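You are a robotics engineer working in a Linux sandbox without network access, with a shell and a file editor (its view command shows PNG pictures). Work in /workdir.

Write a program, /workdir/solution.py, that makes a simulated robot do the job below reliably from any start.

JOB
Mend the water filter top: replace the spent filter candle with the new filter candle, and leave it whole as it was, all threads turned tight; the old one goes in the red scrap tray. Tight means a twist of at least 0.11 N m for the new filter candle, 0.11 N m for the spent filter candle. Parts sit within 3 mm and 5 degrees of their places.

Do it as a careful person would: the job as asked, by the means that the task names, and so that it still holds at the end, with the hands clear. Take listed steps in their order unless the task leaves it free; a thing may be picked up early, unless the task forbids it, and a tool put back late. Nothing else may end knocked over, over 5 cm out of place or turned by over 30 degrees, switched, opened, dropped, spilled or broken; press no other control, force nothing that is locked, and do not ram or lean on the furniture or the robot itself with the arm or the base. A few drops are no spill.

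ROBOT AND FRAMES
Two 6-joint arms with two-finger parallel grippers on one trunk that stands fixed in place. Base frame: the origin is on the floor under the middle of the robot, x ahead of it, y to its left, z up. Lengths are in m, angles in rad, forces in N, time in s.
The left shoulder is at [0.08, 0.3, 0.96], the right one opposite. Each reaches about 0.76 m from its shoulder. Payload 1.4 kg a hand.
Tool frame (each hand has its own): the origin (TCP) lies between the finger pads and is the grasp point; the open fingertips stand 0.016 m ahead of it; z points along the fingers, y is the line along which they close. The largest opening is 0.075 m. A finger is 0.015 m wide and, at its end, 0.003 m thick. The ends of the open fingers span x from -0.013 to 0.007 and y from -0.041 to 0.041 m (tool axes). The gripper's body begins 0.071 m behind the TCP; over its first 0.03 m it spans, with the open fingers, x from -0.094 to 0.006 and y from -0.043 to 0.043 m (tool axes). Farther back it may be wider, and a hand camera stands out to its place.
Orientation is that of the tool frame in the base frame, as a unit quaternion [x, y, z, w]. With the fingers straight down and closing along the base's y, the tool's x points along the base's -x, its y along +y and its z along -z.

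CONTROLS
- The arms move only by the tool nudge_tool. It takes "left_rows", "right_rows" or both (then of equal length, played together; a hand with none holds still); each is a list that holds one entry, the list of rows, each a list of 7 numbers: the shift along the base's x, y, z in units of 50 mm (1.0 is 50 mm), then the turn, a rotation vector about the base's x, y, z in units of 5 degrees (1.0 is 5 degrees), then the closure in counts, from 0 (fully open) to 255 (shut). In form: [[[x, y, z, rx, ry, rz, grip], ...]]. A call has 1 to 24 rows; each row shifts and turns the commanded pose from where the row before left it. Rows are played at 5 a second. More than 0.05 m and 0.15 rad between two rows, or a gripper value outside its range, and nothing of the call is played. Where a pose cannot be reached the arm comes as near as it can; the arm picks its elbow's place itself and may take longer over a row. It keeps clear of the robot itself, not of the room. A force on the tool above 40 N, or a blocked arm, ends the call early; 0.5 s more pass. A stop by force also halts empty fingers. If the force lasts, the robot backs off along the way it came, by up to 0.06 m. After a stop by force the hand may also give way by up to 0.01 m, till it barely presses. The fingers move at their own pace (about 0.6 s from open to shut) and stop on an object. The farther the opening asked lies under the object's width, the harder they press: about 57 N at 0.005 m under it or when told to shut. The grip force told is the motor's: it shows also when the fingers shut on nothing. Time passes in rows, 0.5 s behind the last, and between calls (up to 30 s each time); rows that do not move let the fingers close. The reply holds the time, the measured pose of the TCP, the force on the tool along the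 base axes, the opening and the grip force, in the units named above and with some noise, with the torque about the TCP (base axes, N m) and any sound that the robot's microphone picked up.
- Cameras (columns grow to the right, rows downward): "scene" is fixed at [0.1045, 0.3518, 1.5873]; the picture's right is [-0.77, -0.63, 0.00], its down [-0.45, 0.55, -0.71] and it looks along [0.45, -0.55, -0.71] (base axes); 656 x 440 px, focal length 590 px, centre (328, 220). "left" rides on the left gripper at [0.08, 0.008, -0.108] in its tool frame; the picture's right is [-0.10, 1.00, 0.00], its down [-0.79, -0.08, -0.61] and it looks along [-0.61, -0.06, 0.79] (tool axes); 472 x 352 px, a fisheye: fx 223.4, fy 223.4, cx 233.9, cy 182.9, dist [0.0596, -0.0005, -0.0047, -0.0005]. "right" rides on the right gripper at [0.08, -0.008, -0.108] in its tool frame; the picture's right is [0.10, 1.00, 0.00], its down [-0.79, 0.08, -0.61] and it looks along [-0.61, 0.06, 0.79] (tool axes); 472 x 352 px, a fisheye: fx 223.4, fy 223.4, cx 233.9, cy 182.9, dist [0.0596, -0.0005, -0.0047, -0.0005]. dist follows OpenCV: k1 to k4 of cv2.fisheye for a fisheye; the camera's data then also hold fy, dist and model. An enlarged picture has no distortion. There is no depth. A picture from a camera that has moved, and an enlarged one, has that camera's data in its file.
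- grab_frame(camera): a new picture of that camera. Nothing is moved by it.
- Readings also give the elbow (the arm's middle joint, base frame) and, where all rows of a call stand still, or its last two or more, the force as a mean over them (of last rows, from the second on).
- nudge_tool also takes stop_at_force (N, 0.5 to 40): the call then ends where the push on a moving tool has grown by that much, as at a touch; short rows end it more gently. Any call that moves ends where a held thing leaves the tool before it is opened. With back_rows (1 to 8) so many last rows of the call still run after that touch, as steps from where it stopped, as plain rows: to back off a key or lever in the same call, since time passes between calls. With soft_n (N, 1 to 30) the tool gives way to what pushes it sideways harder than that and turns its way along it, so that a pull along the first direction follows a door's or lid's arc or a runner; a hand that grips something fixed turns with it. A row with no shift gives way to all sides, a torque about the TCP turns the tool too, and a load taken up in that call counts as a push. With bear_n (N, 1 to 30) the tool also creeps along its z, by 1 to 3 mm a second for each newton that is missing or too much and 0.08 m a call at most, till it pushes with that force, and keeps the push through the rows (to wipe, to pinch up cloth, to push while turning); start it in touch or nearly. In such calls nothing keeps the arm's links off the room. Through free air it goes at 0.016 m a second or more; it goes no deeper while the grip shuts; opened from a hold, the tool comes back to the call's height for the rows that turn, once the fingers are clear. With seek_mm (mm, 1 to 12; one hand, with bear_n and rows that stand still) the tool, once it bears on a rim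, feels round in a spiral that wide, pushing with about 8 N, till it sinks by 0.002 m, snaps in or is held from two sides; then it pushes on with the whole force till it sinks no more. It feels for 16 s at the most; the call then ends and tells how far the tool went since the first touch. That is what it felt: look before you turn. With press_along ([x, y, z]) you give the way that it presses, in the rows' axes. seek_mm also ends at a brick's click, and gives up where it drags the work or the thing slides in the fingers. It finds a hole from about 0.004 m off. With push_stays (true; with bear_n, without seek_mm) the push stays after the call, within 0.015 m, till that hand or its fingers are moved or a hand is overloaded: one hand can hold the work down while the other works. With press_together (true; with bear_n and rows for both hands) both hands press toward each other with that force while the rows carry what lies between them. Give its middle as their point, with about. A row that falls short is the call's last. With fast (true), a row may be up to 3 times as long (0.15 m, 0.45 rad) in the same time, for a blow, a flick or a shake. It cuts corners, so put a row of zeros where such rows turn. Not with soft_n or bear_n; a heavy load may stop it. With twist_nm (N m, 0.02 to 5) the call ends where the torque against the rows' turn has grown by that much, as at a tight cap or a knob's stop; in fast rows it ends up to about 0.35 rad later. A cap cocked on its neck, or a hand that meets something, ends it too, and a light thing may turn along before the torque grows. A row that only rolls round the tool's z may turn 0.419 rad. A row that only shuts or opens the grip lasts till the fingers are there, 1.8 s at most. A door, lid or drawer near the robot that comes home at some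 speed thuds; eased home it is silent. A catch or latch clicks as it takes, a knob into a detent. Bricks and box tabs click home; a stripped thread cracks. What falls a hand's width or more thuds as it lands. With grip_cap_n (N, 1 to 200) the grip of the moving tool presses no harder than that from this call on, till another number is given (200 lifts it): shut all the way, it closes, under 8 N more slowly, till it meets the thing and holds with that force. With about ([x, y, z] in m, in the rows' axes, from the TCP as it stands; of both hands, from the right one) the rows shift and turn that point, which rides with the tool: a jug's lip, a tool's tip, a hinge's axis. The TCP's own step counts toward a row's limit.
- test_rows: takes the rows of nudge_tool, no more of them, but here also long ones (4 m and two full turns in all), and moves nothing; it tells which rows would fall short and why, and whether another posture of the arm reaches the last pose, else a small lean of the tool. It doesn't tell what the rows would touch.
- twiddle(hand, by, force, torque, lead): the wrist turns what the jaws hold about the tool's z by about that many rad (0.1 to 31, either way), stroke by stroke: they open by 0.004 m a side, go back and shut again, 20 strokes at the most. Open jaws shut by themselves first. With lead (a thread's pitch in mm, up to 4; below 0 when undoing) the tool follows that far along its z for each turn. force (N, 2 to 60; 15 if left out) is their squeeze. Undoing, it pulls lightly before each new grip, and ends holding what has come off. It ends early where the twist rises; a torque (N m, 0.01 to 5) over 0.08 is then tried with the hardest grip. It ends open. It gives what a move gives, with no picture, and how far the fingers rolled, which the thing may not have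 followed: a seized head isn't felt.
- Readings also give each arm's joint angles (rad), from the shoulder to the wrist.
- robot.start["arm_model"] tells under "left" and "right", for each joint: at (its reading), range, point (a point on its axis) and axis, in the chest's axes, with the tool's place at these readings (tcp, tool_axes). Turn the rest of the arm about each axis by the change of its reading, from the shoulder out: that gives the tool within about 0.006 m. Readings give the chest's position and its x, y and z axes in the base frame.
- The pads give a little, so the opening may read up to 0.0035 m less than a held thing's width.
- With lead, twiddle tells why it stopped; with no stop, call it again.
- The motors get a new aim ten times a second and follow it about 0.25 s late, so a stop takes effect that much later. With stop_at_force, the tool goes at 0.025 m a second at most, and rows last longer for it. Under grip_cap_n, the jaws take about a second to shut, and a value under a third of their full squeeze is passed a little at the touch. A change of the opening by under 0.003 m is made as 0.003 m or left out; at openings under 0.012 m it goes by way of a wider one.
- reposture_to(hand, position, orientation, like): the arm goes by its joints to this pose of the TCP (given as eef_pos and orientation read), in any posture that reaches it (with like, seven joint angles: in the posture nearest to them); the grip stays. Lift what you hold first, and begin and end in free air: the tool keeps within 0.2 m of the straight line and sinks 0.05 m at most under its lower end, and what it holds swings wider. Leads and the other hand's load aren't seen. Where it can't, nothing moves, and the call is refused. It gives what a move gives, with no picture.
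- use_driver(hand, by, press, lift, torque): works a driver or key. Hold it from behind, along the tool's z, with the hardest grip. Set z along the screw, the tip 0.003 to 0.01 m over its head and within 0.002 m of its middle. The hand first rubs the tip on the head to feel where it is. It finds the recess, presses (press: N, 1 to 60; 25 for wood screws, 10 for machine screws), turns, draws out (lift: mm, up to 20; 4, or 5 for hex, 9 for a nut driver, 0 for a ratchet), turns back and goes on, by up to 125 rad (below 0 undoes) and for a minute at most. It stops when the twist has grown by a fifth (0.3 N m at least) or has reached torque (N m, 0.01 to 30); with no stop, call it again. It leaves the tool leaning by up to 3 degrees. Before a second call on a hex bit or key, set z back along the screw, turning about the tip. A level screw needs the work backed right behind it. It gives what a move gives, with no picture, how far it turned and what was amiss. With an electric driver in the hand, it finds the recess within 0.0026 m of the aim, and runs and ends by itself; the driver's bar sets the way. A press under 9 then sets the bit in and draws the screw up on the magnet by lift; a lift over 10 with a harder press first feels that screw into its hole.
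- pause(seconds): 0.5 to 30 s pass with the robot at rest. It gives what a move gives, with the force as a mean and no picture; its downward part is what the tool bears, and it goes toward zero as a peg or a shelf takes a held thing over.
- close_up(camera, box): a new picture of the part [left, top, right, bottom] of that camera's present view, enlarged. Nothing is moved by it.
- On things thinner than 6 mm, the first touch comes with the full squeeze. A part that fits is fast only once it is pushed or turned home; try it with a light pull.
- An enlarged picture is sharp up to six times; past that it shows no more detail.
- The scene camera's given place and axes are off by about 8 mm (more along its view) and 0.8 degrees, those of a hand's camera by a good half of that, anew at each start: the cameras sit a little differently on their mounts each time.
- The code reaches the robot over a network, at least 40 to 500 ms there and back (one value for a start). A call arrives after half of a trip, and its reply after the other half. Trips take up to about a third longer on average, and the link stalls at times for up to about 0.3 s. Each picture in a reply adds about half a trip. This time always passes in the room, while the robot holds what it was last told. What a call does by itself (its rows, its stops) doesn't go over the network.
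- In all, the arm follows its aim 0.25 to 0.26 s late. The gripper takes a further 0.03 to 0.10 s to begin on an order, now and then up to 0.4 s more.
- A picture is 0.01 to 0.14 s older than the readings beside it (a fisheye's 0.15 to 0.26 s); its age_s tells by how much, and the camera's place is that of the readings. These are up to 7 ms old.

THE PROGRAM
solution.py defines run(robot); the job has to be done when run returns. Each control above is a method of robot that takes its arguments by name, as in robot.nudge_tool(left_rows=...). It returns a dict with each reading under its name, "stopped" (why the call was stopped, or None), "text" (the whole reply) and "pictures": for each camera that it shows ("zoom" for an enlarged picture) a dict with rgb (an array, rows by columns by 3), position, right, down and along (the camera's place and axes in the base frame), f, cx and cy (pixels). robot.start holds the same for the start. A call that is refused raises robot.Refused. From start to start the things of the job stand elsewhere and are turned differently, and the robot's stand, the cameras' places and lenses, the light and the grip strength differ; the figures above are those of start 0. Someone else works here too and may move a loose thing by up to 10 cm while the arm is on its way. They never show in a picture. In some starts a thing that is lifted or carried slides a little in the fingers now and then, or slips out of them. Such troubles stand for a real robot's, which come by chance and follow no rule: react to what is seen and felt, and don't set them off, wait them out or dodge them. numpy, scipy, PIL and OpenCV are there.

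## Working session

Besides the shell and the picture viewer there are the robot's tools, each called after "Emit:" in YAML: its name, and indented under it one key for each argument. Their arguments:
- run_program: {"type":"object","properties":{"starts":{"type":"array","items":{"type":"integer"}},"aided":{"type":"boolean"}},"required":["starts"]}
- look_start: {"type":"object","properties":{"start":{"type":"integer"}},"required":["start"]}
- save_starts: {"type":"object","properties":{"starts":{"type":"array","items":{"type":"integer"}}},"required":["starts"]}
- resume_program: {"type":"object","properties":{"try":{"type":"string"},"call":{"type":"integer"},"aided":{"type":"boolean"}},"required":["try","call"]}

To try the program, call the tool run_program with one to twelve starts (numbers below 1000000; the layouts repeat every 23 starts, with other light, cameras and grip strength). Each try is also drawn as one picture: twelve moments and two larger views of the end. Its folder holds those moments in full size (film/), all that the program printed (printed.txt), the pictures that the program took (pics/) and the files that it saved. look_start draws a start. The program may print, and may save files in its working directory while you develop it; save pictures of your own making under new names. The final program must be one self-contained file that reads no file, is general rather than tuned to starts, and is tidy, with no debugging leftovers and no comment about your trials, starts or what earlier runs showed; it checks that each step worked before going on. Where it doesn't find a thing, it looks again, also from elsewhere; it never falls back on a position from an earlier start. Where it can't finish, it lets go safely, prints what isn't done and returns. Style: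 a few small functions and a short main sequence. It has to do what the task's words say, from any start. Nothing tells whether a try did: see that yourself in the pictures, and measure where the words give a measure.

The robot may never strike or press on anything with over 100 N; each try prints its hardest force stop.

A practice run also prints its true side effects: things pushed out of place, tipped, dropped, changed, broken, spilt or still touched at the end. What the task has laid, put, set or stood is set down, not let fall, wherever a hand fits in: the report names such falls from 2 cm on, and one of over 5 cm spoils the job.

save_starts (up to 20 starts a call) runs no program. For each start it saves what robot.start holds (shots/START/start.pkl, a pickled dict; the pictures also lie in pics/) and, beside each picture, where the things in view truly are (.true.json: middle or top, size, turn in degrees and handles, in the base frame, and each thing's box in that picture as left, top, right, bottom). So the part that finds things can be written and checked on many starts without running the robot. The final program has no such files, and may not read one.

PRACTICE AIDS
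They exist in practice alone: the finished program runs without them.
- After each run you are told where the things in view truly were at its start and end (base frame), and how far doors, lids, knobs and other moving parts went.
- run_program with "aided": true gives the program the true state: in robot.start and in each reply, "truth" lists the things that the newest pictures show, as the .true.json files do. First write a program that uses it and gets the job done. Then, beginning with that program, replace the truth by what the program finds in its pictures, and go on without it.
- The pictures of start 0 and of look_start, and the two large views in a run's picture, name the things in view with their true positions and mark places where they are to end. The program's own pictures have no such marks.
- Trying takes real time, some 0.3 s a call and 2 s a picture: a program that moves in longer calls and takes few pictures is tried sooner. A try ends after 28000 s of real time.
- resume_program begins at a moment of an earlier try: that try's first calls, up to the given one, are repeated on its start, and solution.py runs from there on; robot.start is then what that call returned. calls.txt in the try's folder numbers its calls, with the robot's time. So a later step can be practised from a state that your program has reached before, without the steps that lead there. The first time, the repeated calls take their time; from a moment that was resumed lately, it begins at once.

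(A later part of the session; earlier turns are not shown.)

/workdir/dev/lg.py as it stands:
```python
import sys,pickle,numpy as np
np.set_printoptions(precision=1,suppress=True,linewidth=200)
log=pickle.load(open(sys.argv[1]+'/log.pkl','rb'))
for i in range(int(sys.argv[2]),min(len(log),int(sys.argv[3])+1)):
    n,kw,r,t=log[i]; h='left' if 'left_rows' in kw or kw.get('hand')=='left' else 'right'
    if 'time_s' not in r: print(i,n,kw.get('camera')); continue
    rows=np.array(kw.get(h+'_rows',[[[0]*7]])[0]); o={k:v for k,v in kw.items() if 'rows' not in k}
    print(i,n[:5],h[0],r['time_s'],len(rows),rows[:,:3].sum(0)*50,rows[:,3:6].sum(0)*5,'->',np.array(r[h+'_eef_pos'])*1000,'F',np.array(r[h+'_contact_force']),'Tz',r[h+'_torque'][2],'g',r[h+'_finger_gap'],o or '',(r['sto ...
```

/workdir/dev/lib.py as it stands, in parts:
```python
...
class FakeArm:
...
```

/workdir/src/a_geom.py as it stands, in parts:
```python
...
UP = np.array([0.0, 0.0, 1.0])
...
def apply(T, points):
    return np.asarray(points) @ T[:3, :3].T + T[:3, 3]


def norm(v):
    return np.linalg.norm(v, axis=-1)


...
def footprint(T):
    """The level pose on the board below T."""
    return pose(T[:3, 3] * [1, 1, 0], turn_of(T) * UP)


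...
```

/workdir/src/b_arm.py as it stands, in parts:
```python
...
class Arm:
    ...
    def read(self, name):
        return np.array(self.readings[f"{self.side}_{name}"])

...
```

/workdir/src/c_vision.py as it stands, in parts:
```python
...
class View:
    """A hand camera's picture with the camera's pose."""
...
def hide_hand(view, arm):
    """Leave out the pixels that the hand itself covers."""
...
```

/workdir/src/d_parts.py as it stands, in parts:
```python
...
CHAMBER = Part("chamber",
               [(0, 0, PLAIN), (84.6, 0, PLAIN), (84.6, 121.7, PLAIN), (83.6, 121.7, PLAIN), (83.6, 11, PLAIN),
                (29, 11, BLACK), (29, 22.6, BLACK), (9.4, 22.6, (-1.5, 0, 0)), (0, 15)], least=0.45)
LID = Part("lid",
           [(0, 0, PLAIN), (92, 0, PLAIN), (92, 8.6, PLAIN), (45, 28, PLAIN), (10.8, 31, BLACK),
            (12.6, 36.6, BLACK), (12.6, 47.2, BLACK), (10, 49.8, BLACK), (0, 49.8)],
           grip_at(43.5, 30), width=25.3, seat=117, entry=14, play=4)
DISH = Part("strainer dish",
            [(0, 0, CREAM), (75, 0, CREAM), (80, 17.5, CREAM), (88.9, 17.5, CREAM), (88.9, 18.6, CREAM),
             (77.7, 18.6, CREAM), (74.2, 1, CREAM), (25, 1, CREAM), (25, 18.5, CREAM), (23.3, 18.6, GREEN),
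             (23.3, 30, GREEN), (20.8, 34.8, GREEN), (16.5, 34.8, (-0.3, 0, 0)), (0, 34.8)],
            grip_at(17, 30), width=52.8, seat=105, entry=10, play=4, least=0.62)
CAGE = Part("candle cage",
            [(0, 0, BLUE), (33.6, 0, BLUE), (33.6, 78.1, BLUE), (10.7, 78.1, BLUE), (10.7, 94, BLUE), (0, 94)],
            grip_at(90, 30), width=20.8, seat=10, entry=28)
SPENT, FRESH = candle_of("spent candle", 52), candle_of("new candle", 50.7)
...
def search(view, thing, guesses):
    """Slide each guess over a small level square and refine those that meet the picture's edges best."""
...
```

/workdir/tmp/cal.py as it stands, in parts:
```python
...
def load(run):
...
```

View /workdir/runs/020_start139/film.png

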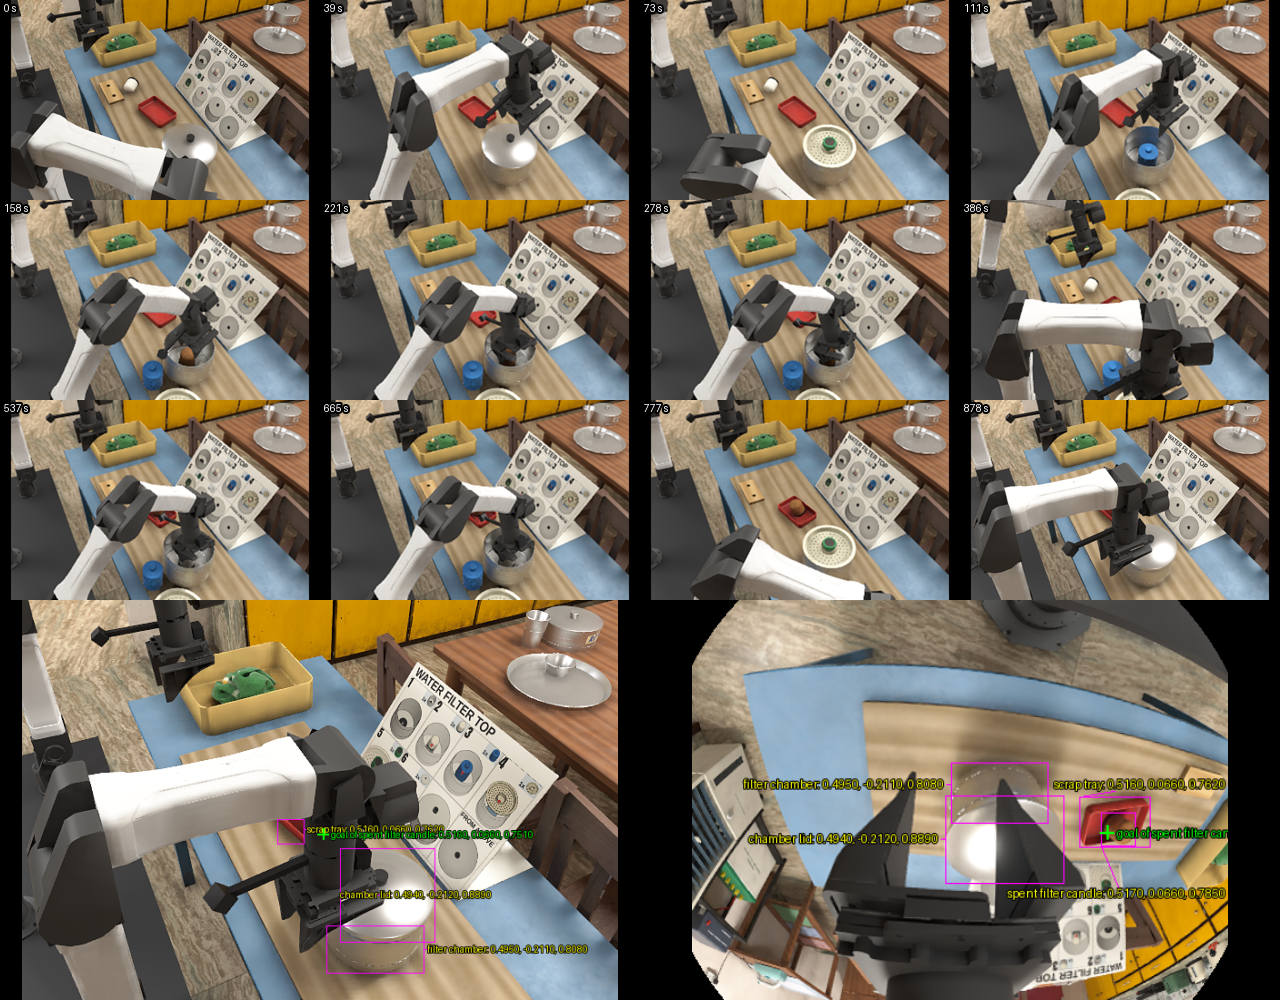

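```bash
cd /workdir && python3 dev/lg.py runs/020_start139 446 453 | cut -c1-330; python3 - <<'E'
import pickle,numpy as np
np.set_printoptions(precision=3,suppress=True,linewidth=200)
for r,a in(('020_start139',445),('020_start142',445)):
    L=pickle.load(open('/workdir/runs/%s/log.pkl'%r,'rb'))
    for i in range(a,a+9):
        n,kw,rep,t=L[i]; lid=[x for x in rep.get('truth') or [] if x['name']=='chamber lid']
        print(i,n,len(kw.get('right_rows',[[]])[0]),rep.get('right_eef_pos'),rep.get('right_contact_force'),lid and (lid[0]['centre'],lid[0]['yaw']))
E
```

```text
446 nudge r 778.0 3 [ 2.3  7.9 -0.8] [-0.4  1.9 -0.5] -> [ 334.3 -550.1  945.3] F [-0.1 -0.1  0.1] Tz 0.06 g 0.0657  
447 pause r 779.3 1 [0 0 0] [0 0 0] -> [ 334.3 -550.   945.3] F [-2.   1.5  0.6] Tz 0.01 g 0.0657 {'seconds': 0.5} 
448 grab_frame right
449 nudge r 781.2 1 [0. 0. 0.] [-0. -0.  0.] -> [ 333.9 -549.9  945.3] F [-0.5  0.3 -0.7] Tz 0.0 g 0.0507 {'grip_cap_n': 30} 
450 nudge r 783.8 9 [   5.1   -3.6 -127.6] [-12.8 -14.6  -0. ] -> [ 342.5 -558.   823.7] F [ 0.8 -0.4  1.6] Tz 0.03 g 0.0507  
451 pause r 785.1 1 [0 0 0] [0 0 0] -> [ 342.4 -557.9  823.6] F [-0.1  0.5  0.3] Tz 0.02 g 0.0507 {'seconds': 0.5} 
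452 grab_frame right
453 nudge r 790.2 19 [139.8 334.8 192.3] [ 4.8 15.6 54.6] -> [ 479.1 -221.9 1012.2] F [-3.8 -1.2 -2.7] Tz -0.02 g 0.0507  
445 nudge_tool 14 [0.3327, -0.5553, 0.9458] [-0.6, 0.4, 0.7] ([0.354, -0.555, 0.76], -143.0)
446 nudge_tool 3 [0.3343, -0.5501, 0.9453] [-0.1, -0.1, 0.1] ([0.354, -0.555, 0.76], -143.0)
447 pause 0 [0.3343, -0.55, 0.9453] [-2.0, 1.5, 0.6] ([0.354, -0.555, 0.76], -143.0)
448 grab_frame 0 None None ([0.354, -0.555, 0.76], -143.0)
449 nudge_tool 1 [0.3339, -0.5499, 0.9453] [-0.5, 0.3, -0.7] ([0.354, -0.555, 0.76], -143.0)
450 nudge_tool 9 [0.3425, -0.558, 0.8237] [0.8, -0.4, 1.6] ([0.407, -0.573, 0.76], -145.0)
451 pause 0 [0.3424, -0.5579, 0.8236] [-0.1, 0.5, 0.3] ([0.409, -0.574, 0.76], -145.0)
452 grab_frame 0 None None ([0.409, -0.574, 0.76], -145.0)
453 nudge_tool 19 [0.4791, -0.2219, 1.0122] [-3.8, -1.2, -2.7] ([0.409, -0.574, 0.76], -145.0)
445 nudge_tool 3 [0.385, -0.6672, 0.9411] [2.3, -2.9, 1.3] ([0.407, -0.702, 0.76], -132.0)
446 pause 0 [0.3851, -0.6672, 0.9412] [2.7, -3.4, 0.9] ([0.407, -0.702, 0.76], -132.0)
447 grab_frame 0 None None ([0.407, -0.702, 0.76], -132.0)
448 nudge_tool 1 [0.3842, -0.6661, 0.9413] [-0.9, 0.6, -1.4] ([0.407, -0.702, 0.76], -132.0)
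449 nudge_tool 8 [0.4094, -0.6942, 0.8285] [0.3, -1.1, 0.4] ([0.463, -0.714, 0.76], -135.0)
450 nudge_tool 3 [0.4083, -0.6932, 0.8247] [-0.2, 0.2, 0.6] ([0.487, -0.719, 0.76], -135.0)
451 pause 0 [0.4083, -0.6932, 0.8247] [0.4, -1.9, -0.1] ([0.487, -0.719, 0.76], -135.0)
452 grab_frame 0 None None ([0.487, -0.719, 0.76], -135.0)
453 nudge_tool 19 [0.5055, -0.3575, 1.0022] [0.1, -0.8, -0.2] ([0.487, -0.719, 0.76], -135.0)
```

```bash
cd /workdir && for r in 143 144 138; do echo == $r; grep -E "SEE lid|put_back.*INS|put_back.*SEE straine" runs/020_start$r/dev.txt | sed -E 's/ +/ /g; s/\[ /[/g; s/ \]/]/g; s/\. / /g; s/\.\]/]/g' | cut -c1-190 | grep -v "take.find\|take.pick\|set_aside"; done
```

```text
== 143
30 54 survey.find SEE lid 0.92 [-0.7 -197.4 142.3] tilt [0.6 -0.1] T[0 -200 142] y-90 t0 T[0 -200 61] y-90 t0
34 60 lift_out.take_out.find SEE lid 0.93 [-1.2 -197.4 142] tilt [0.4 -0.3] T[0 -200 142] y-90 t0 T[0 -200 61] y-90 t0
38 66 lift_out.take_out.pick SEE lid 0.87 [0.3 -197.1 143.6] tilt [-0.1 -0.8] T[0 -200 142] y-90 t0 T[0 -200 61] y-90 t0
376 745 put_back.seat_part INS True [-5.2 -194.7 16.4] goal [-5 -194.7 11.9] T[-5 -196 62] y-88 t1 T[-6 -197 61] y-95 t0 F [0.7 -0.2 0.4]
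403 789 put_back.hover.check_hold SEE straine 0.59 [-4.2 -195.1 163] tilt [-0.4 -0.3] T[-6 -198 153] y-90 t1 T[-6 -197 61] y-95 t0
406 795 put_back.seat_part INS True [-5.1 -195.9 108.6] goal [-5.6 -196.2 106.2] T[-6 -198 117] y-90 t1 T[-6 -197 61] y-95 t0 F [1.6 0.1 0.2]
412 804 put_back.find SEE straine 0.81 [-7.5 -195.6 121.1] tilt [0.1 -0.5] T[-6 -198 115] y-90 t0 T[-6 -197 61] y-95 t0
416 810 put_back.follow_chamber.find SEE straine 0.82 [-7.3 -195.6 121.1] tilt [0.1 -0.6] T[-6 -198 115] y-90 t0 T[-6 -197 61] y-95 t0
436 847 put_back.hover.check_hold SEE lid 0.81 [-7.6 -195.7 175.8] tilt [-1 0.6] T[-8 -198 173] y-89 t1 T[-6 -197 61] y-95 t0
444 860 put_back.seat_part INS True [-5.6 -196.2 119.8] goal [-6 -196.2 118.7] T[-5 -198 143] y-89 t1 T[-6 -197 61] y-95 t0 F [0.3 0.3 0.5]
450 869 put_back.find SEE lid 0.89 [-6.3 -195.3 142] tilt [0.3 -0.4] T[-5 -198 142] y-89 t0 T[-6 -197 61] y-95 t0
454 875 put_back.pick SEE lid 0.89 [-5 -194.9 143.6] tilt [-0.1 -0.8] T[-5 -198 142] y-89 t0 T[-6 -197 61] y-95 t0
462 889 put_back.seat_part INS True [-6.2 -197.4 119.3] goal [-6.9 -197.3 118.7] T[-7 -198 142] y-89 t0 T[-6 -197 61] y-95 t0 F [-2.2 0.7 -1.6]
468 899 put_back.find SEE lid 0.87 [-7.4 -194.8 141.7] tilt [0.2 -0.5] T[-6 -198 142] y-89 t0 T[-6 -197 61] y-95 t0
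472 905 put_back.pick SEE lid 0.85 [-6.3 -195.3 143.5] tilt [-0.1 -0.8] T[-6 -198 142] y-89 t0 T[-6 -197 61] y-95 t0
479 918 put_back.seat_part INS True [-7.4 -199.3 118.9] goal [-7.1 -198.7 118.7] T[-7 -200 142] y-89 t0 T[-6 -197 61] y-95 t0 F [0.1 -0.4 -0.5]
485 927 put_back.find SEE lid 0.90 [-8.4 -196.7 141.8] tilt [0.1 -0.5] T[-7 -200 142] y-89 t0 T[-6 -197 61] y-95 t0
== 144
30 47 survey.find SEE lid 0.87 [0.5 -199.6 141.2] tilt [0 -0.2] T[0 -200 142] y-90 t0 T[0 -200 61] y-90 t0
34 52 lift_out.take_out.find SEE lid 0.85 [0.5 -200.3 140.3] tilt [-0 -0.4] T[0 -200 142] y-90 t0 T[0 -200 61] y-90 t0
38 57 lift_out.take_out.pick SEE lid 0.88 [-0.2 -201.8 143.2] tilt [-0.6 -0.6] T[0 -200 142] y-90 t0 T[0 -200 61] y-90 t0
392 700 put_back.seat_part INS True [2.7 -197.1 11.3] goal [2.2 -197.2 9.7] T[0 -196 59] y-88 t2 T[-1 -197 61] y-98 t0 F [-2.1 0.5 -0.9]
417 738 put_back.hover.check_hold SEE straine 0.67 [-0.1 -199.6 161.6] tilt [-0.1 0.3] T[-2 -199 153] y-85 t1 T[-1 -197 61] y-98 t0
422 745 put_back.seat_part INS True [2.4 -199.2 111.8] goal [1.7 -199.5 104.6] T[1 -198 121] y-85 t1 T[-1 -197 61] y-98 t0 F [-1.4 -0.6 1.1]
428 754 put_back.find SEE straine 0.83 [-0.4 -197.7 120.2] tilt [-0.1 -0.1] T[0 -197 115] y-85 t0 T[-1 -197 61] y-98 t0
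432 759 put_back.follow_chamber.find SEE straine 0.82 [-0.2 -197.4 120.4] tilt [-0.1 -0.2] T[0 -197 115] y-85 t0 T[-1 -197 61] y-98 t0
446 784 put_back.hover.check_hold SEE lid 0.51 [1.7 -199.3 179.3] tilt [1.7 0.4] T[-1 -197 178] y-89 t1 T[-1 -197 61] y-98 t0
450 791 put_back.seat_part INS True [-0.3 -199.5 121.6] goal [-0.3 -198.9 118.3] T[-4 -198 145] y-88 t2 T[-1 -197 61] y-98 t0 F [-0.8 0.6 1.4]
456 799 put_back.find SEE lid 0.91 [-2.2 -197.2 140.9] tilt [-0.1 -0.4] T[-2 -197 142] y-88 t0 T[-1 -197 61] y-98 t0
460 804 put_back.pick SEE lid 0.88 [-2.2 -198 143] tilt [-0.5 -0.5] T[-2 -197 142] y-88 t0 T[-1 -197 61] y-98 t0
469 818 put_back.seat_part INS True [0.8 -199.2 118.5] goal [1.3 -199.1 118.3] T[1 -196 142] y-88 t0 T[-1 -197 61] y-98 t0 F [-2.3 1.1 -2.3]
475 826 put_back.find SEE lid 0.89 [2.2 -196.3 140.3] tilt [-0.1 -0.4] T[1 -196 142] y-88 t0 T[-1 -197 61] y-98 t0
479 831 put_back.pick SEE lid 0.88 [1 -196.7 143.2] tilt [-0.6 -0.7] T[1 -196 142] y-88 t0 T[-1 -197 61] y-98 t0
487 843 put_back.seat_part INS True [-0.8 -200.8 118.6] goal [-0.1 -200.1 118.3] T[-1 -197 142] y-88 t0 T[-1 -197 61] y-98 t0 F [0.9 -0.5 -0.6]
493 851 put_back.find SEE lid 0.88 [-0.1 -196.7 140.9] tilt [-0 -0.5] T[-1 -197 142] y-88 t0 T[-1 -197 61] y-98 t0
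== 138
30 42 survey.find SEE lid 0.83 [0.6 -200.9 142.2] tilt [0.1 -0.3] T[0 -200 142] y-90 t0 T[0 -200 61] y-90 t0
34 46 lift_out.take_out.find SEE lid 0.89 [0.8 -201 142] tilt [0.1 -0.6] T[0 -200 142] y-90 t0 T[0 -200 61] y-90 t0
38 50 lift_out.take_out.pick SEE lid 0.89 [0.8 -202.3 143.8] tilt [-0.3 -0.7] T[0 -200 142] y-90 t0 T[0 -200 61] y-90 t0
367 600 put_back.seat_part INS True [2.1 -200.2 13.4] goal [2 -200.2 11.9] T[0 -198 59] y-90 t1 T[-2 -198 61] y-90 t0 F [-2.6 0.1 -0.6]
392 632 put_back.hover.check_hold SEE straine 0.70 [2.5 -200.2 161.1] tilt [0.2 0] T[0 -198 152] y-90 t1 T[-2 -198 61] y-90 t0
395 636 put_back.seat_part INS True [2.2 -199 108.6] goal [1.8 -199.9 105.9] T[-1 -197 117] y-90 t0 T[-2 -198 61] y-90 t0 F [0.5 -0.4 0.5]
401 644 put_back.find SEE straine 0.83 [0.2 -197.6 121.3] tilt [-0.1 -0.3] T[-1 -197 115] y-90 t0 T[-2 -198 61] y-90 t0
405 648 put_back.follow_chamber.find SEE straine 0.86 [0.6 -197.9 121.7] tilt [-0.1 -0.4] T[-1 -197 115] y-90 t0 T[-2 -198 61] y-90 t0
421 673 put_back.hover.check_hold SEE lid 0.72 [-1.1 -199.7 179] tilt [-0.6 0.3] T[-2 -197 177] y-90 t1 T[-2 -198 61] y-90 t0
423 676 put_back.seat_part INS True [1.5 -200.3 121.8] goal [0.6 -199.8 118.9] T[1 -196 145] y-90 t1 T[-2 -198 61] y-90 t0 F [-0.1 0.8 -0.1]
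429 684 put_back.find SEE lid 0.89 [1.3 -196.8 142.3] tilt [0.1 -0.5] T[0 -196 142] y-90 t0 T[-2 -198 61] y-90 t0
434 689 put_back.pick SEE lid 0.90 [1.3 -200.7 143.8] tilt [-0.3 -0.7] T[0 -196 142] y-90 t0 T[-2 -198 61] y-90 t0
442 700 put_back.seat_part INS True [-0.3 -200.8 119.2] goal [0.1 -201.2 118.9] T[-1 -197 142] y-91 t0 T[-2 -198 61] y-90 t0 F [-1.3 0.2 -0.3]
448 708 put_back.find SEE lid 0.83 [-0.3 -197.9 141.3] tilt [0.2 -0.5] T[-1 -197 142] y-91 t0 T[-2 -198 61] y-90 t0
```

```bash
cd /workdir && cat > tmp/dec.py <<'E'
exec(open('/workdir/dev/lib.py').read())
import os
np.set_printoptions(precision=1)
TH={t.name:t for t in(LID,DISH,CAGE,SPENT,FRESH,CHAMBER)}
def get(run):
    c='/workdir/tmp/dec_'+run.split('/')[-1]+'.pkl'
    if os.path.exists(c): return pickle.load(open(c,'rb'))
    L=pickle.load(open(run+'/log.pkl','rb')); ex=pickle.load(open(run+'/extra.pkl','rb'))
    B=np.array([t for e in L[:30] for t in e[2].get('truth') or [] if t['name']=='filter work board'][0]['centre'])-[0,0,.001]
    tag={v[0]:v[1] for v in ex['views']}; R=[]
    for i,name,T,s,g,u,tr in ex['fits']:
        if name not in TH or s<.5 or not tr: continue
        ch=[t for e in L[:i+1] for t in e[2].get('truth') or [] if t['name']=='filter chamber']
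        R.append((i,tag[i],name,T,s,(np.array(tr['centre'])-B)*1000,(np.array(ch[-1]['centre'])-B)*1000))
    pickle.dump(R,open(c,'wb')); return R
RUNS=sorted(glob.glob('/workdir/runs/01[89]_start*')+glob.glob('/workdir/runs/02*_start*'))
if __name__=='__main__':
  rows=[]
  for run in RUNS:
    R=get(run)
    def e(tg,name,k=0,h=0):
        X=[r for r in R if r[1].endswith(tg) and r[2]==name.name and abs(r[5][1]+200)<30]
        if not X: return np.full(2,np.nan),np.full(2,np.nan)
        r=X[k]; return (apply(r[3],h*UP)*1000-r[5])[:2],(r[5]-r[6])[:2]
    L0,D0,G0,S0=(e('take_out.find',p)[0] for p in(LID,DISH,CAGE,SPENT))
    F=e('follow_chamber.find',FRESH,-1); G1=e('put_back.find',CAGE,-1); G2=e('follow_chamber.find',CAGE,-1); D1=e('put_back.find',DISH,-1); D2=e('follow_chamber.find',DISH,-1); L1=e('put_back.find',LID,-1)
    C=e('start_thread.find',CHAMBER,-1)
    rows.append([F[0]-S0,G1[0]-G0,G2[0]-G0,D1[0]-D0,D2[0]-D0,L1[0]-L0,C[0]-L0,G2[1],D2[1],L1[1],D0-L0])
    print(run[-12:],*rows[-1])
  A=np.array(rows)
  for k,n in enumerate('F-S0 G1-G0 G2-G0 D1-D0 D2-D0 L1-L0 C-L0 cageT dishT lidT D0-L0'.split()): print(n,np.nanmean(A[:,k],0),np.nanstd(A[:,k],0))
  for k,n in enumerate('F G1 G2 D1 D2'.split()): d=A[:,k]-A[:,5]; print('vs lid',n,np.nanmean(d,0),np.nanstd(d,0))
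E
python3 tmp/dec.py | sed -E 's/ +/ /g; s/\[ /[/g; s/ \]/]/g' | cut -c1-170
```

```text
018_start100 [-0. -0.1] [-0.3 -0.4] [-0.6 -0.4] [-0.1 0.4] [0. -0.1] [-0.3 -0.4] [4.9 1.2] [1. 0.] [0. 1.] [1. 1.] [0.5 -0.6]
018_start101 [-0.3 -0.] [-1. -0.6] [-1. -0.9] [-0.1 -0.] [-0.4 -0.1] [34.6 119.7] [2.6 2.] [1. 0.] [0. -1.] [-28. -117.] [0.8 -0.]
018_start102 [-0.2 -0.4] [0.2 0.3] [1.2 0.4] [-0.3 0.3] [-0.8 0.1] [0.4 0.3] [-0.1 -1.3] [1. 0.] [1. 0.] [1. 1.] [1.1 0.5]
018_start103 [-0.8 -0.1] [-0.5 -0.7] [-1.8 0.] [0.4 0.4] [0.4 0.4] [0.1 0.] [5.6 3.5] [1. 1.] [0. 1.] [-1. 0.] [-0.1 -0.4]
/018_start92 [-1.5 -1.2] [0.3 0.2] [0.2 0.2] [-0.4 -0.5] [-0.4 -0.7] [-0.3 0.4] [3.5 2.2] [1. -1.] [-1. 1.] [2. 0.] [1.6 0.]
/018_start93 [-0.7 -1.4] [-0.3 -0.2] [0.1 -0.4] [0.3 -0.9] [0.1 -0.2] [-0.3 -0.] [-1.6 -0.] [1. 0.] [0. 0.] [0. 0.] [-0.3 0.6]
/018_start94 [-0.5 0.3] [-1.9 -0.2] [-0.9 -1.] [0.4 0.] [0.5 0.1] [0.5 -0.4] [1.5 -1.] [1. 1.] [0. 0.] [1. 0.] [0.3 0.3]
/018_start95 [0.7 0.2] [-3.3 -0.4] [-2. -0.4] [0. -0.2] [-0. -0.4] [-0.1 -0.3] [5.7 0.7] [2. 1.] [0. 1.] [-1. 2.] [0.7 -0.3]
/018_start96 [0.9 0.1] [0.4 0.3] [0.5 0.4] [0.1 -0.5] [0.7 -0.3] [0.2 0.6] [3.2 2.] [1. 0.] [1. 1.] [1. 0.] [0.3 -0.2]
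/018_start97 [-1.6 0.3] [-2.2 -0.1] [-1.9 -0.6] [0.1 0.1] [-0.1 -0.] [-0.4 0.4] [5. 1.6] [0. -1.] [-1. 0.] [0. -1.] [0.4 -0.1]
/018_start98 [0.2 -0.1] [-0.7 0.3] [1.1 -0.3] [-0.7 -0.6] [-0.3 -0.8] [-0.3 -0.6] [3. 1.6] [0. 0.] [-1. -1.] [-1. -1.] [0.3 -0.5]
/018_start99 [-0.3 -0.9] [0.2 -0.1] [0.1 -0.4] [0.4 0.4] [0.3 0.5] [-0.2 0.3] [1.1 0.4] [2. 0.] [1. 0.] [1. -1.] [0.1 -0.3]
019_start115 [-3.4 0.2] [0.6 0.7] [0.6 1.1] [-0.1 1.] [-0.2 0.8] [0.3 -0.] [2.4 3.7] [-1. 0.] [-1. 0.] [-1. 0.] [0.8 -0.5]
019_start116 [0.2 0.1] [-1.3 -0.5] [-0.3 0.1] [-0.2 -0.1] [0.1 0.8] [-0. -0.3] [-1.5 -4.3] [1. 1.] [-1. 0.] [1. 2.] [-0.1 0.1]
019_start117 [-0.8 -0.2] [0.7 -0.3] [0.7 -0.2] [-0.3 0.3] [-0.1 0.1] [-0.5 0.3] [-1. -2.1] [-1. 0.] [0. 0.] [-1. -1.] [-0.1 0.5]
019_start118 [-1.8 -0.4] [-0.4 -0.] [-1.7 0.2] [-0.4 0.6] [-0.2 0.2] [-0.9 0.5] [1.5 -0.7] [1. -1.] [-1. 0.] [0. -2.] [0.8 -0.4]
019_start119 [nan nan] [nan nan] [nan nan] [nan nan] [nan nan] [nan nan] [nan nan] [nan nan] [nan nan] [nan nan] [0.1 0.1]
019_start120 [0.2 -0.7] [1.7 0.4] [1.1 -0.1] [0.7 0.2] [0.7 0.1] [0.5 -0.1] [2.9 0.5] [1. -1.] [0. 0.] [2. -1.] [0.8 0.2]
019_start121 [nan nan] [nan nan] [nan nan] [nan nan] [nan nan] [nan nan] [nan nan] [nan nan] [nan nan] [nan nan] [-0.2 0.2]
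019_start122 [-0.4 0.7] [0.5 0.1] [0.7 -0.1] [-0.3 -0.9] [-0.1 -0.4] [-0.8 -0.7] [-2.7 -3.] [0. 0.] [1. 0.] [2. 1.] [0.1 0.1]
019_start123 [-2. -1.2] [-0.5 -0.7] [1.3 -0.9] [0.4 -0.9] [0.3 -0.8] [0. -0.1] [7.2 0.8] [1. -1.] [0. 0.] [1. -1.] [0.3 0.2]
019_start124 [0.5 -1.1] [-1.6 0.2] [-0.6 0.2] [-0.2 -0.1] [-0.5 0.4] [0.2 0.3] [3.4 2.] [2. 0.] [2. 0.] [2. 1.] [0.4 -0.]
019_start125 [-1. -0.4] [0.9 0.7] [0.1 0.6] [-0.3 -1.] [-0.1 -1.1] [0.3 0.1] [0.7 -1.4] [1. 0.] [1. 1.] [1. 2.] [0. 0.5]
019_start126 [-0.9 -0.6] [0.3 0.] [-0.2 -0.1] [-1. -1.3] [-0.8 -1.] [0.3 0.1] [5.5 2.3] [0. 1.] [0. 1.] [1. 1.] [0.6 -0.2]
020_start138 [0.4 0.1] [0.6 1.4] [0.7 1.2] [0.6 0.3] [1. 0.1] [-0.1 0.1] [1.5 1.9] [1. -1.] [1. 1.] [1. 1.] [-0.1 -0.]
020_start139 [-1.7 -1.2] [-0.3 -0.2] [-0. -0.7] [-0.1 -0.1] [0.1 -0.4] [-0.1 0.6] [-3.2 -4.6] [-1. 0.] [0. -1.] [-1. -1.] [-0.5 0.7]
020_start140 [-1.5 -1.] [-0.3 -0.2] [0.1 -0.1] [0.5 0.6] [0.5 0.7] [0.3 0.1] [-2.8 -3.4] [0. 0.] [0. 0.] [1. -1.] [0.2 0.3]
020_start141 [0.9 -0.2] [-1.3 0.5] [0.8 0.2] [-0.1 0.3] [-0.4 0.3] [-0.1 -0.4] [4.7 1.5] [1. 1.] [0. 1.] [0. 2.] [1.3 -0.4]
020_start142 [1.3 -0.2] [0.4 -0.8] [-0. -0.9] [0.1 0.2] [0.4 0.3] [0.2 -0.1] [5. 1.4] [1. 1.] [0. 1.] [0. 0.] [1.3 0.1]
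020_start143 [-1.5 -0.6] [-1.8 -1.6] [-1.4 -1.4] [-0.5 -0.7] [-0.4 -0.6] [-0.1 0.8] [4.2 -0.4] [1. -1.] [0. -1.] [-1. -3.] [0.4 0.5]
020_start144 [-0.3 0.6] [-0.1 0.4] [-0.3 -0.3] [-0.1 -0.9] [0.1 -0.5] [0.4 0.6] [2.6 2.7] [1. 0.] [1. 0.] [0. 0.] [-0.8 0.3]
020_start145 [-0.3 -1.1] [-0.4 0.3] [-0.7 0.5] [-0.6 0.4] [-0.5 0.4] [-0.4 -0.3] [-2.2 -4.6] [1. -1.] [0. -1.] [1. -1.] [0.7 -0.1]
020_start146 [-0.6 1.2] [-0.1 -1.2] [0.7 -0.9] [-1.2 0.4] [-1. 0.5] [-0.2 0.1] [4. 0.6] [0. 1.] [0. 2.] [1. 1.] [1.2 -1.4]
020_start147 [0.9 -0.8] [-1.3 0.5] [-1.5 -0.3] [-0.3 0.2] [0.4 0.4] [-0.5 0.5] [3.5 2.2] [2. 0.] [1. -1.] [0. -1.] [-0. 0.3]
020_start148 [-0.9 0.2] [2.6 0.5] [2.4 0.9] [1. -0.2] [1.3 0.] [0.2 0.6] [-1.9 -2.] [0. -1.] [1. 0.] [1. -1.] [-0.4 0.1]
020_start149 [-0.1 -0.1] [-0.2 -0.7] [-1. -0.6] [0.5 -0.1] [0.4 -0.3] [0.1 0.4] [6. 2.4] [1. 1.] [1. 1.] [1. 0.] [-0.5 -0.5]
F-S0 [-0.5 -0.3] [1. 0.6]
G1-G0 [-0.3 -0.1] [1.1 0.6]
G2-G0 [-0.1 -0.1] [1. 0.6]
D1-D0 [-0. -0.1] [0.5 0.5]
D2-D0 [0. -0.1] [0.5 0.5]
L1-L0 [1. 3.6] [5.9 20.2]
C-L0 [2.2 0.2] [2.9 2.3]
cageT [0.7 0.] [0.8 0.7]
dishT [0.2 0.2] [0.7 0.8]
lidT [-0.4 -3.5] [4.9 19.8]
D0-L0 [0.3 -0.] [0.5 0.4]
vs lid F [-1.5 -3.9] [5.9 20.2]
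vs lid G1 [-1.3 -3.7] [6.1 20.3]
vs lid G2 [-1.1 -3.8] [6.1 20.4]
vs lid D1 [-1. -3.7] [5.9 20.2]
vs lid D2 [-0.9 -3.7] [5.9 20.2]
```

```bash
cd /workdir && sed -n 20,40p dev/lib.py; cat > tmp/dec2.py <<'E'
exec(open('/workdir/tmp/dec.py').read().split("if __name__")[0])
from multiprocessing import Pool
def pics(run):
    c='/workdir/tmp/decp_'+run.split('/')[-1]+'.pkl'
    if os.path.exists(c): return pickle.load(open(c,'rb'))
    R=get(run); L=pickle.load(open(run+'/log.pkl','rb')); ex=pickle.load(open(run+'/extra.pkl','rb')); V={v[0]:v for v in ex['views']}; out={}
    for key,tg,p,k in(('L0','take_out.find',LID,0),('D0','take_out.find',DISH,0),('G0','take_out.find',CAGE,0),('S0','take_out.find',SPENT,0),('F','follow_chamber.find',FRESH,-1),('G1','put_back.find',CAGE,-1),('G2','follow_chamber.find',CAGE,-1),('D1','put_back.find',DISH,-1),('L1','put_back.find',LID,-1)):
        X=[r for r in R if r[1].endswith(tg) and r[2]==p.name and abs(r[5][1]+200)<30]
        if X: r=X[k]; out[key]=(r,list(L[r[0]][2]['pictures'].values())[0],V[r[0]])
    pickle.dump(out,open(c,'wb')); return out
def mkview(x): return hide_hand(View(x[1],x[2][3]),FakeArm(x[2][4],x[2][5]))
def one(run):
    P=pics(run); o={}
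    if 'L1' not in P: return None
    for k,x in P.items():
        r=x[0]; T=r[3]; p=TH[r[2]]; eye=x[2][3][:3,3]; true=r[5][:2]; ch=r[6][:2]
        o[k+'foot']=T[:2,3]*1000-true
        top=apply(T,p.height*.8*UP); o[k+'top']=top[:2]*1000-true
        o[k+'ray']=(eye+(top-eye)*(p.seat+p.height*.8-eye[2])/(top[2]-eye[2]))[:2]*1000-true
        if k in('G0','S0','F','G1','G2'):
            C,s=search(mkview(x),CHAMBER,[footprint(T)]); o[k+'s']=np.array([s*10,0]); rim=apply(C,.12*UP)
            o[k+'cfoot']=C[:2,3]*1000-ch; o[k+'crim']=rim[:2]*1000-ch; o[k+'cray']=(eye+(rim-eye)*(.12-eye[2])/(rim[2]-eye[2]))[:2]*1000-ch
    return o
if __name__=='__main__':
  O=[o for o in Pool(2).map(one,RUNS) if o]; O=[o for o in O if norm(o['L1foot'])<20]
  for m in 'foot top ray cfoot crim cray'.split():
    for a,b in(('F','S0'),('G1','G0'),('G2','G0'),('D1','D0'),('L1','L0'),('G2','L0')):
        if a+m not in O[0]: continue
        d=np.array([o[a+m]-o[b+(m if b+m in o else 'top')] for o in O]); print(m,a,b,d.mean(0).round(2).tolist(),d.std(0).round(2).tolist(),abs(d).max(0))
  for k in('G0','S0','F','G1','G2'): print(k,np.sort([o[k+'s'][0] for o in O]))
E
time python3 tmp/dec2.py
```

```text
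            told=rp(rd)@inv(rp(st))@frame(full)
            v=Pin(p,C@inv(told)@frame(p) if told is not None else C)
        else: v=hide_hand(View(p,C),FakeArm(m,g))
        v.tag=f'{i} {tag} {side}'; v.mount=m; out[i]=v
    return out
def show(v,items,scale=2,crop=True,size=472):
    im=cv2.resize(v.rgb,None,fx=scale,fy=scale,interpolation=cv2.INTER_CUBIC); P=[]
    for part,T in items:
        S=inv(v.camera)@T; s=part.outline(inv(S)[:3,3]); px,ac=v.across(apply(S,s[:,:3]),s[:,3:6]@S[:3,:3].T); f,g=v.edges(px,ac,s[:,6:],2)
        ok=g&(norm(f-px)<1); se=v.sees(px)
        for p,o,e in zip(px,ok,se):
            if e: cv2.circle(im,tuple(((p+.5)*scale*16-8).astype(int)),12,(0,255,0) if o else (255,0,255),-1,cv2.LINE_AA,4); P.append(p)
    if crop and P:
        P=np.array(P)*scale; c=(P.min(0)+P.max(0))/2; h=max((P.max(0)-P.min(0)).max()/2+15,40); k=size/(2*h)
        im=cv2.warpAffine(im,np.array([[k,0,size/2-k*c[0]],[0,k,size/2-k*c[1]]]),(size,size),flags=cv2.INTER_LINEAR)
    cv2.putText(im,v.tag,(3,14),0,.5,(255,255,0)); return im
foot F S0 [-0.51, -0.3] [1.01, 0.61] [3.4 1.4]
foot G1 G0 [-0.29, -0.04] [1.12, 0.59] [3.3 1.6]
foot G2 G0 [-0.08, -0.13] [1.03, 0.59] [2.4 1.4]
foot D1 D0 [-0.05, -0.08] [0.48, 0.55] [1.2 1.3]
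foot L1 L0 [-0.05, 0.11] [0.34, 0.38] [0.9 0.8]
foot G2 L0 [0.53, -0.05] [1.53, 0.59] [4.8 1.2]
top F S0 [-0.92, -0.26] [0.83, 0.52] [2.5 1.3]
top G1 G0 [-0.15, -0.1] [0.55, 0.53] [1.4 1.3]
top G2 G0 [-0.07, -0.16] [0.55, 0.49] [1.2 1.3]
top D1 D0 [-0.06, -0.06] [0.47, 0.56] [1.2 1.3]
top L1 L0 [-0.05, 0.09] [0.3, 0.41] [0.8 0.9]
top G2 L0 [-1.22, -0.22] [0.7, 0.41] [2.7 1.1]
ray F S0 [0.33, -0.09] [0.64, 0.49] [1.7 1.3]
ray G1 G0 [-0.11, -0.09] [0.62, 0.55] [2.  1.4]
ray G2 G0 [0.14, -0.13] [0.66, 0.49] [2.1 1.3]
ray D1 D0 [-0.13, -0.07] [0.53, 0.56] [1.2 1.3]
ray L1 L0 [-0.19, 0.08] [0.47, 0.41] [1.2 1. ]
ray G2 L0 [-0.68, -0.19] [0.96, 0.41] [2.6 1. ]
cfoot F S0 [-0.06, -0.31] [0.8, 0.49] [2.2 1.3]
cfoot G1 G0 [-0.3, -0.15] [0.99, 0.66] [3.7 1.6]
cfoot G2 G0 [0.06, -0.32] [1.09, 0.94] [2.3 4.4]
cfoot G2 L0 [-0.94, -0.12] [1.14, 0.99] [3.7 3.3]
crim F S0 [0.03, -0.05] [1.16, 0.9] [3.4 2. ]
crim G1 G0 [-0.05, -0.09] [0.78, 0.61] [2.6 1.7]
crim G2 G0 [0.1, -0.2] [1.02, 0.72] [2.6 2.9]
crim G2 L0 [0.07, 0.4] [1.2, 1.01] [2.3 2.5]
cray F S0 [0.22, -0.03] [1.1, 0.89] [2.9 2. ]
cray G1 G0 [0.08, -0.09] [0.71, 0.6] [2.2 1.7]
cray G2 G0 [0.25, -0.18] [0.98, 0.72] [1.9 2.8]
cray G2 L0 [-1.32, 0.27] [1.02, 0.95] [3.1 2.4]
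G0 [4.9 4.9 5.1 5.1 5.2 5.3 5.4 5.4 5.4 5.5 5.5 5.5 5.7 5.7 5.7 5.7 5.8 5.8 5.8 5.8 5.9 5.9 5.9 5.9 6.1 6.2 6.2 6.2 6.2 6.3 6.3 6.4 6.4]
S0 [5.5 5.5 5.6 6.  6.  6.1 6.1 6.1 6.1 6.1 6.1 6.1 6.1 6.2 6.2 6.2 6.2 6.2 6.2 6.3 6.3 6.3 6.3 6.3 6.4 6.4 6.4 6.5 6.6 6.7 6.7 6.7 7.3]
F [5.6 5.7 5.7 5.7 5.7 5.8 5.9 5.9 5.9 6.  6.  6.  6.  6.1 6.1 6.1 6.1 6.1 6.2 6.2 6.2 6.3 6.4 6.4 6.4 6.4 6.5 6.5 6.5 6.5 6.6 7.  7.1]
G1 [4.6 4.8 5.1 5.1 5.2 5.3 5.3 5.4 5.4 5.5 5.5 5.6 5.6 5.6 5.6 5.6 5.7 5.7 5.7 5.7 5.8 5.8 5.8 5.8 5.9 5.9 5.9 6.  6.  6.  6.1 6.1 6.1]
G2 [4.9 5.  5.  5.  5.2 5.3 5.3 5.3 5.4 5.4 5.5 5.5 5.5 5.5 5.6 5.6 5.6 5.6 5.7 5.7 5.8 5.8 5.8 5.8 5.9 5.9 5.9 5.9 6.  6.  6.3 6.3 6.4]
real	0m15.975s
user	0m27.214s
sys	0m0.744s
```

```bash
cd /workdir && cat > tmp/dec3.py <<'E'
exec(open('/workdir/tmp/dec2.py').read().split("def one")[0])
np.set_printoptions(precision=2)
PP=[P for P in map(pics,RUNS) if 'L1' in P and norm(P['L1'][0][5][:2]-P['L1'][0][6][:2])<20]
def pt(x,h):
    r=x[0]; p=TH[r[2]]
    if h=='ray':
        eye=x[2][3][:3,3]; top=apply(r[3],p.height*.8*UP); return (eye+(top-eye)*(p.seat+p.height*.8-eye[2])/(top[2]-eye[2]))[:2]*1000
    return apply(r[3],p.height*h*UP)[:2]*1000
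for h in 0,.5,.8,1,'ray':
  for w in 0,.3,.5,.7,1:
    E=[]
    for P in PP:
        s={k:pt(x,h) for k,x in P.items()}; e=s['L0']+(1-w)*(s['F']-s['S0'])+w*(s['G2']-s['G0'])
        E.append([e-(s[k]-P[k][0][5][:2])-P[k][0][6][:2] for k in('L1','D1')])
    E=np.array(E); print(h,w,'lid',E[:,0].mean(0),E[:,0].std(0),'rms %.2f max %.1f'%(np.sqrt((norm(E[:,0])**2).mean()),norm(E[:,0]).max()),'dish',E[:,1].mean(0),'rms %.2f max %.1f'%(np.sqrt((norm(E[:,1])**2).mean()),norm(E[:,1]).max()))
E
python3 tmp/dec3.py
```

```text
0 0 lid [-0.52 -0.5 ] [1.06 0.78] rms 1.50 max 4.1 dish [-0.87 -0.29] rms 1.75 max 4.7
0 0.3 lid [-0.17 -0.45] [0.86 0.75] rms 1.24 max 3.1 dish [-0.52 -0.24] rms 1.42 max 3.8
0 0.5 lid [ 0.06 -0.41] [0.79 0.78] rms 1.18 max 2.5 dish [-0.29 -0.21] rms 1.29 max 3.2
0 0.7 lid [ 0.29 -0.38] [0.78 0.84] rms 1.24 max 2.7 dish [-0.05 -0.17] rms 1.25 max 2.6
0 1 lid [ 0.64 -0.33] [0.87 0.99] rms 1.50 max 3.2 dish [ 0.29 -0.12] rms 1.39 max 2.4
0.5 0 lid [-0.78 -0.46] [0.9  0.73] rms 1.47 max 3.3 dish [-1.06 -0.33] rms 1.73 max 3.8
0.5 0.3 lid [-0.35 -0.42] [0.76 0.72] rms 1.19 max 2.7 dish [-0.64 -0.29] rms 1.38 max 3.1
0.5 0.5 lid [-0.07 -0.4 ] [0.7  0.76] rms 1.11 max 2.3 dish [-0.35 -0.26] rms 1.23 max 2.7
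0.5 0.7 lid [ 0.22 -0.37] [0.67 0.82] rms 1.14 max 2.6 dish [-0.07 -0.24] rms 1.18 max 2.3
0.5 1 lid [ 0.64 -0.34] [0.7  0.94] rms 1.38 max 3.1 dish [ 0.36 -0.2 ] rms 1.29 max 2.1
0.8 0 lid [-0.93 -0.44] [0.83 0.72] rms 1.51 max 3.1 dish [-1.18 -0.35] rms 1.76 max 3.4
0.8 0.3 lid [-0.46 -0.41] [0.72 0.72] rms 1.19 max 2.4 dish [-0.71 -0.32] rms 1.39 max 2.7
0.8 0.5 lid [-0.15 -0.39] [0.68 0.75] rms 1.10 max 2.3 dish [-0.39 -0.3 ] rms 1.24 max 2.4
0.8 0.7 lid [ 0.17 -0.37] [0.67 0.81] rms 1.13 max 2.5 dish [-0.08 -0.28] rms 1.18 max 2.1
0.8 1 lid [ 0.64 -0.34] [0.72 0.93] rms 1.38 max 3.0 dish [ 0.4  -0.25] rms 1.32 max 2.1
1 0 lid [-1.04 -0.42] [0.81 0.72] rms 1.56 max 3.1 dish [-1.26 -0.36] rms 1.80 max 3.3
1 0.3 lid [-0.53 -0.4 ] [0.71 0.72] rms 1.21 max 2.5 dish [-0.75 -0.34] rms 1.42 max 2.6
1 0.5 lid [-0.2  -0.38] [0.69 0.76] rms 1.11 max 2.2 dish [-0.42 -0.32] rms 1.25 max 2.3
1 0.7 lid [ 0.14 -0.37] [0.7  0.81] rms 1.14 max 2.5 dish [-0.08 -0.31] rms 1.21 max 2.2
1 1 lid [ 0.64 -0.34] [0.79 0.92] rms 1.42 max 3.0 dish [ 0.42 -0.28] rms 1.37 max 2.4
ray 0 lid [ 0.46 -0.27] [0.77 0.69] rms 1.16 max 2.5 dish [ 1.08 -0.08] rms 1.58 max 2.7
ray 0.3 lid [ 0.62 -0.28] [0.72 0.71] rms 1.22 max 2.3 dish [ 1.25 -0.09] rms 1.66 max 2.9
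ray 0.5 lid [ 0.73 -0.28] [0.74 0.75] rms 1.31 max 2.6 dish [ 1.35 -0.09] rms 1.75 max 3.2
ray 0.7 lid [ 0.84 -0.29] [0.8  0.81] rms 1.44 max 2.9 dish [ 1.46 -0.1 ] rms 1.87 max 3.5
ray 1 lid [ 1.  -0.3] [0.94 0.93] rms 1.69 max 3.4 dish [ 1.63 -0.11] rms 2.09 max 3.9
```

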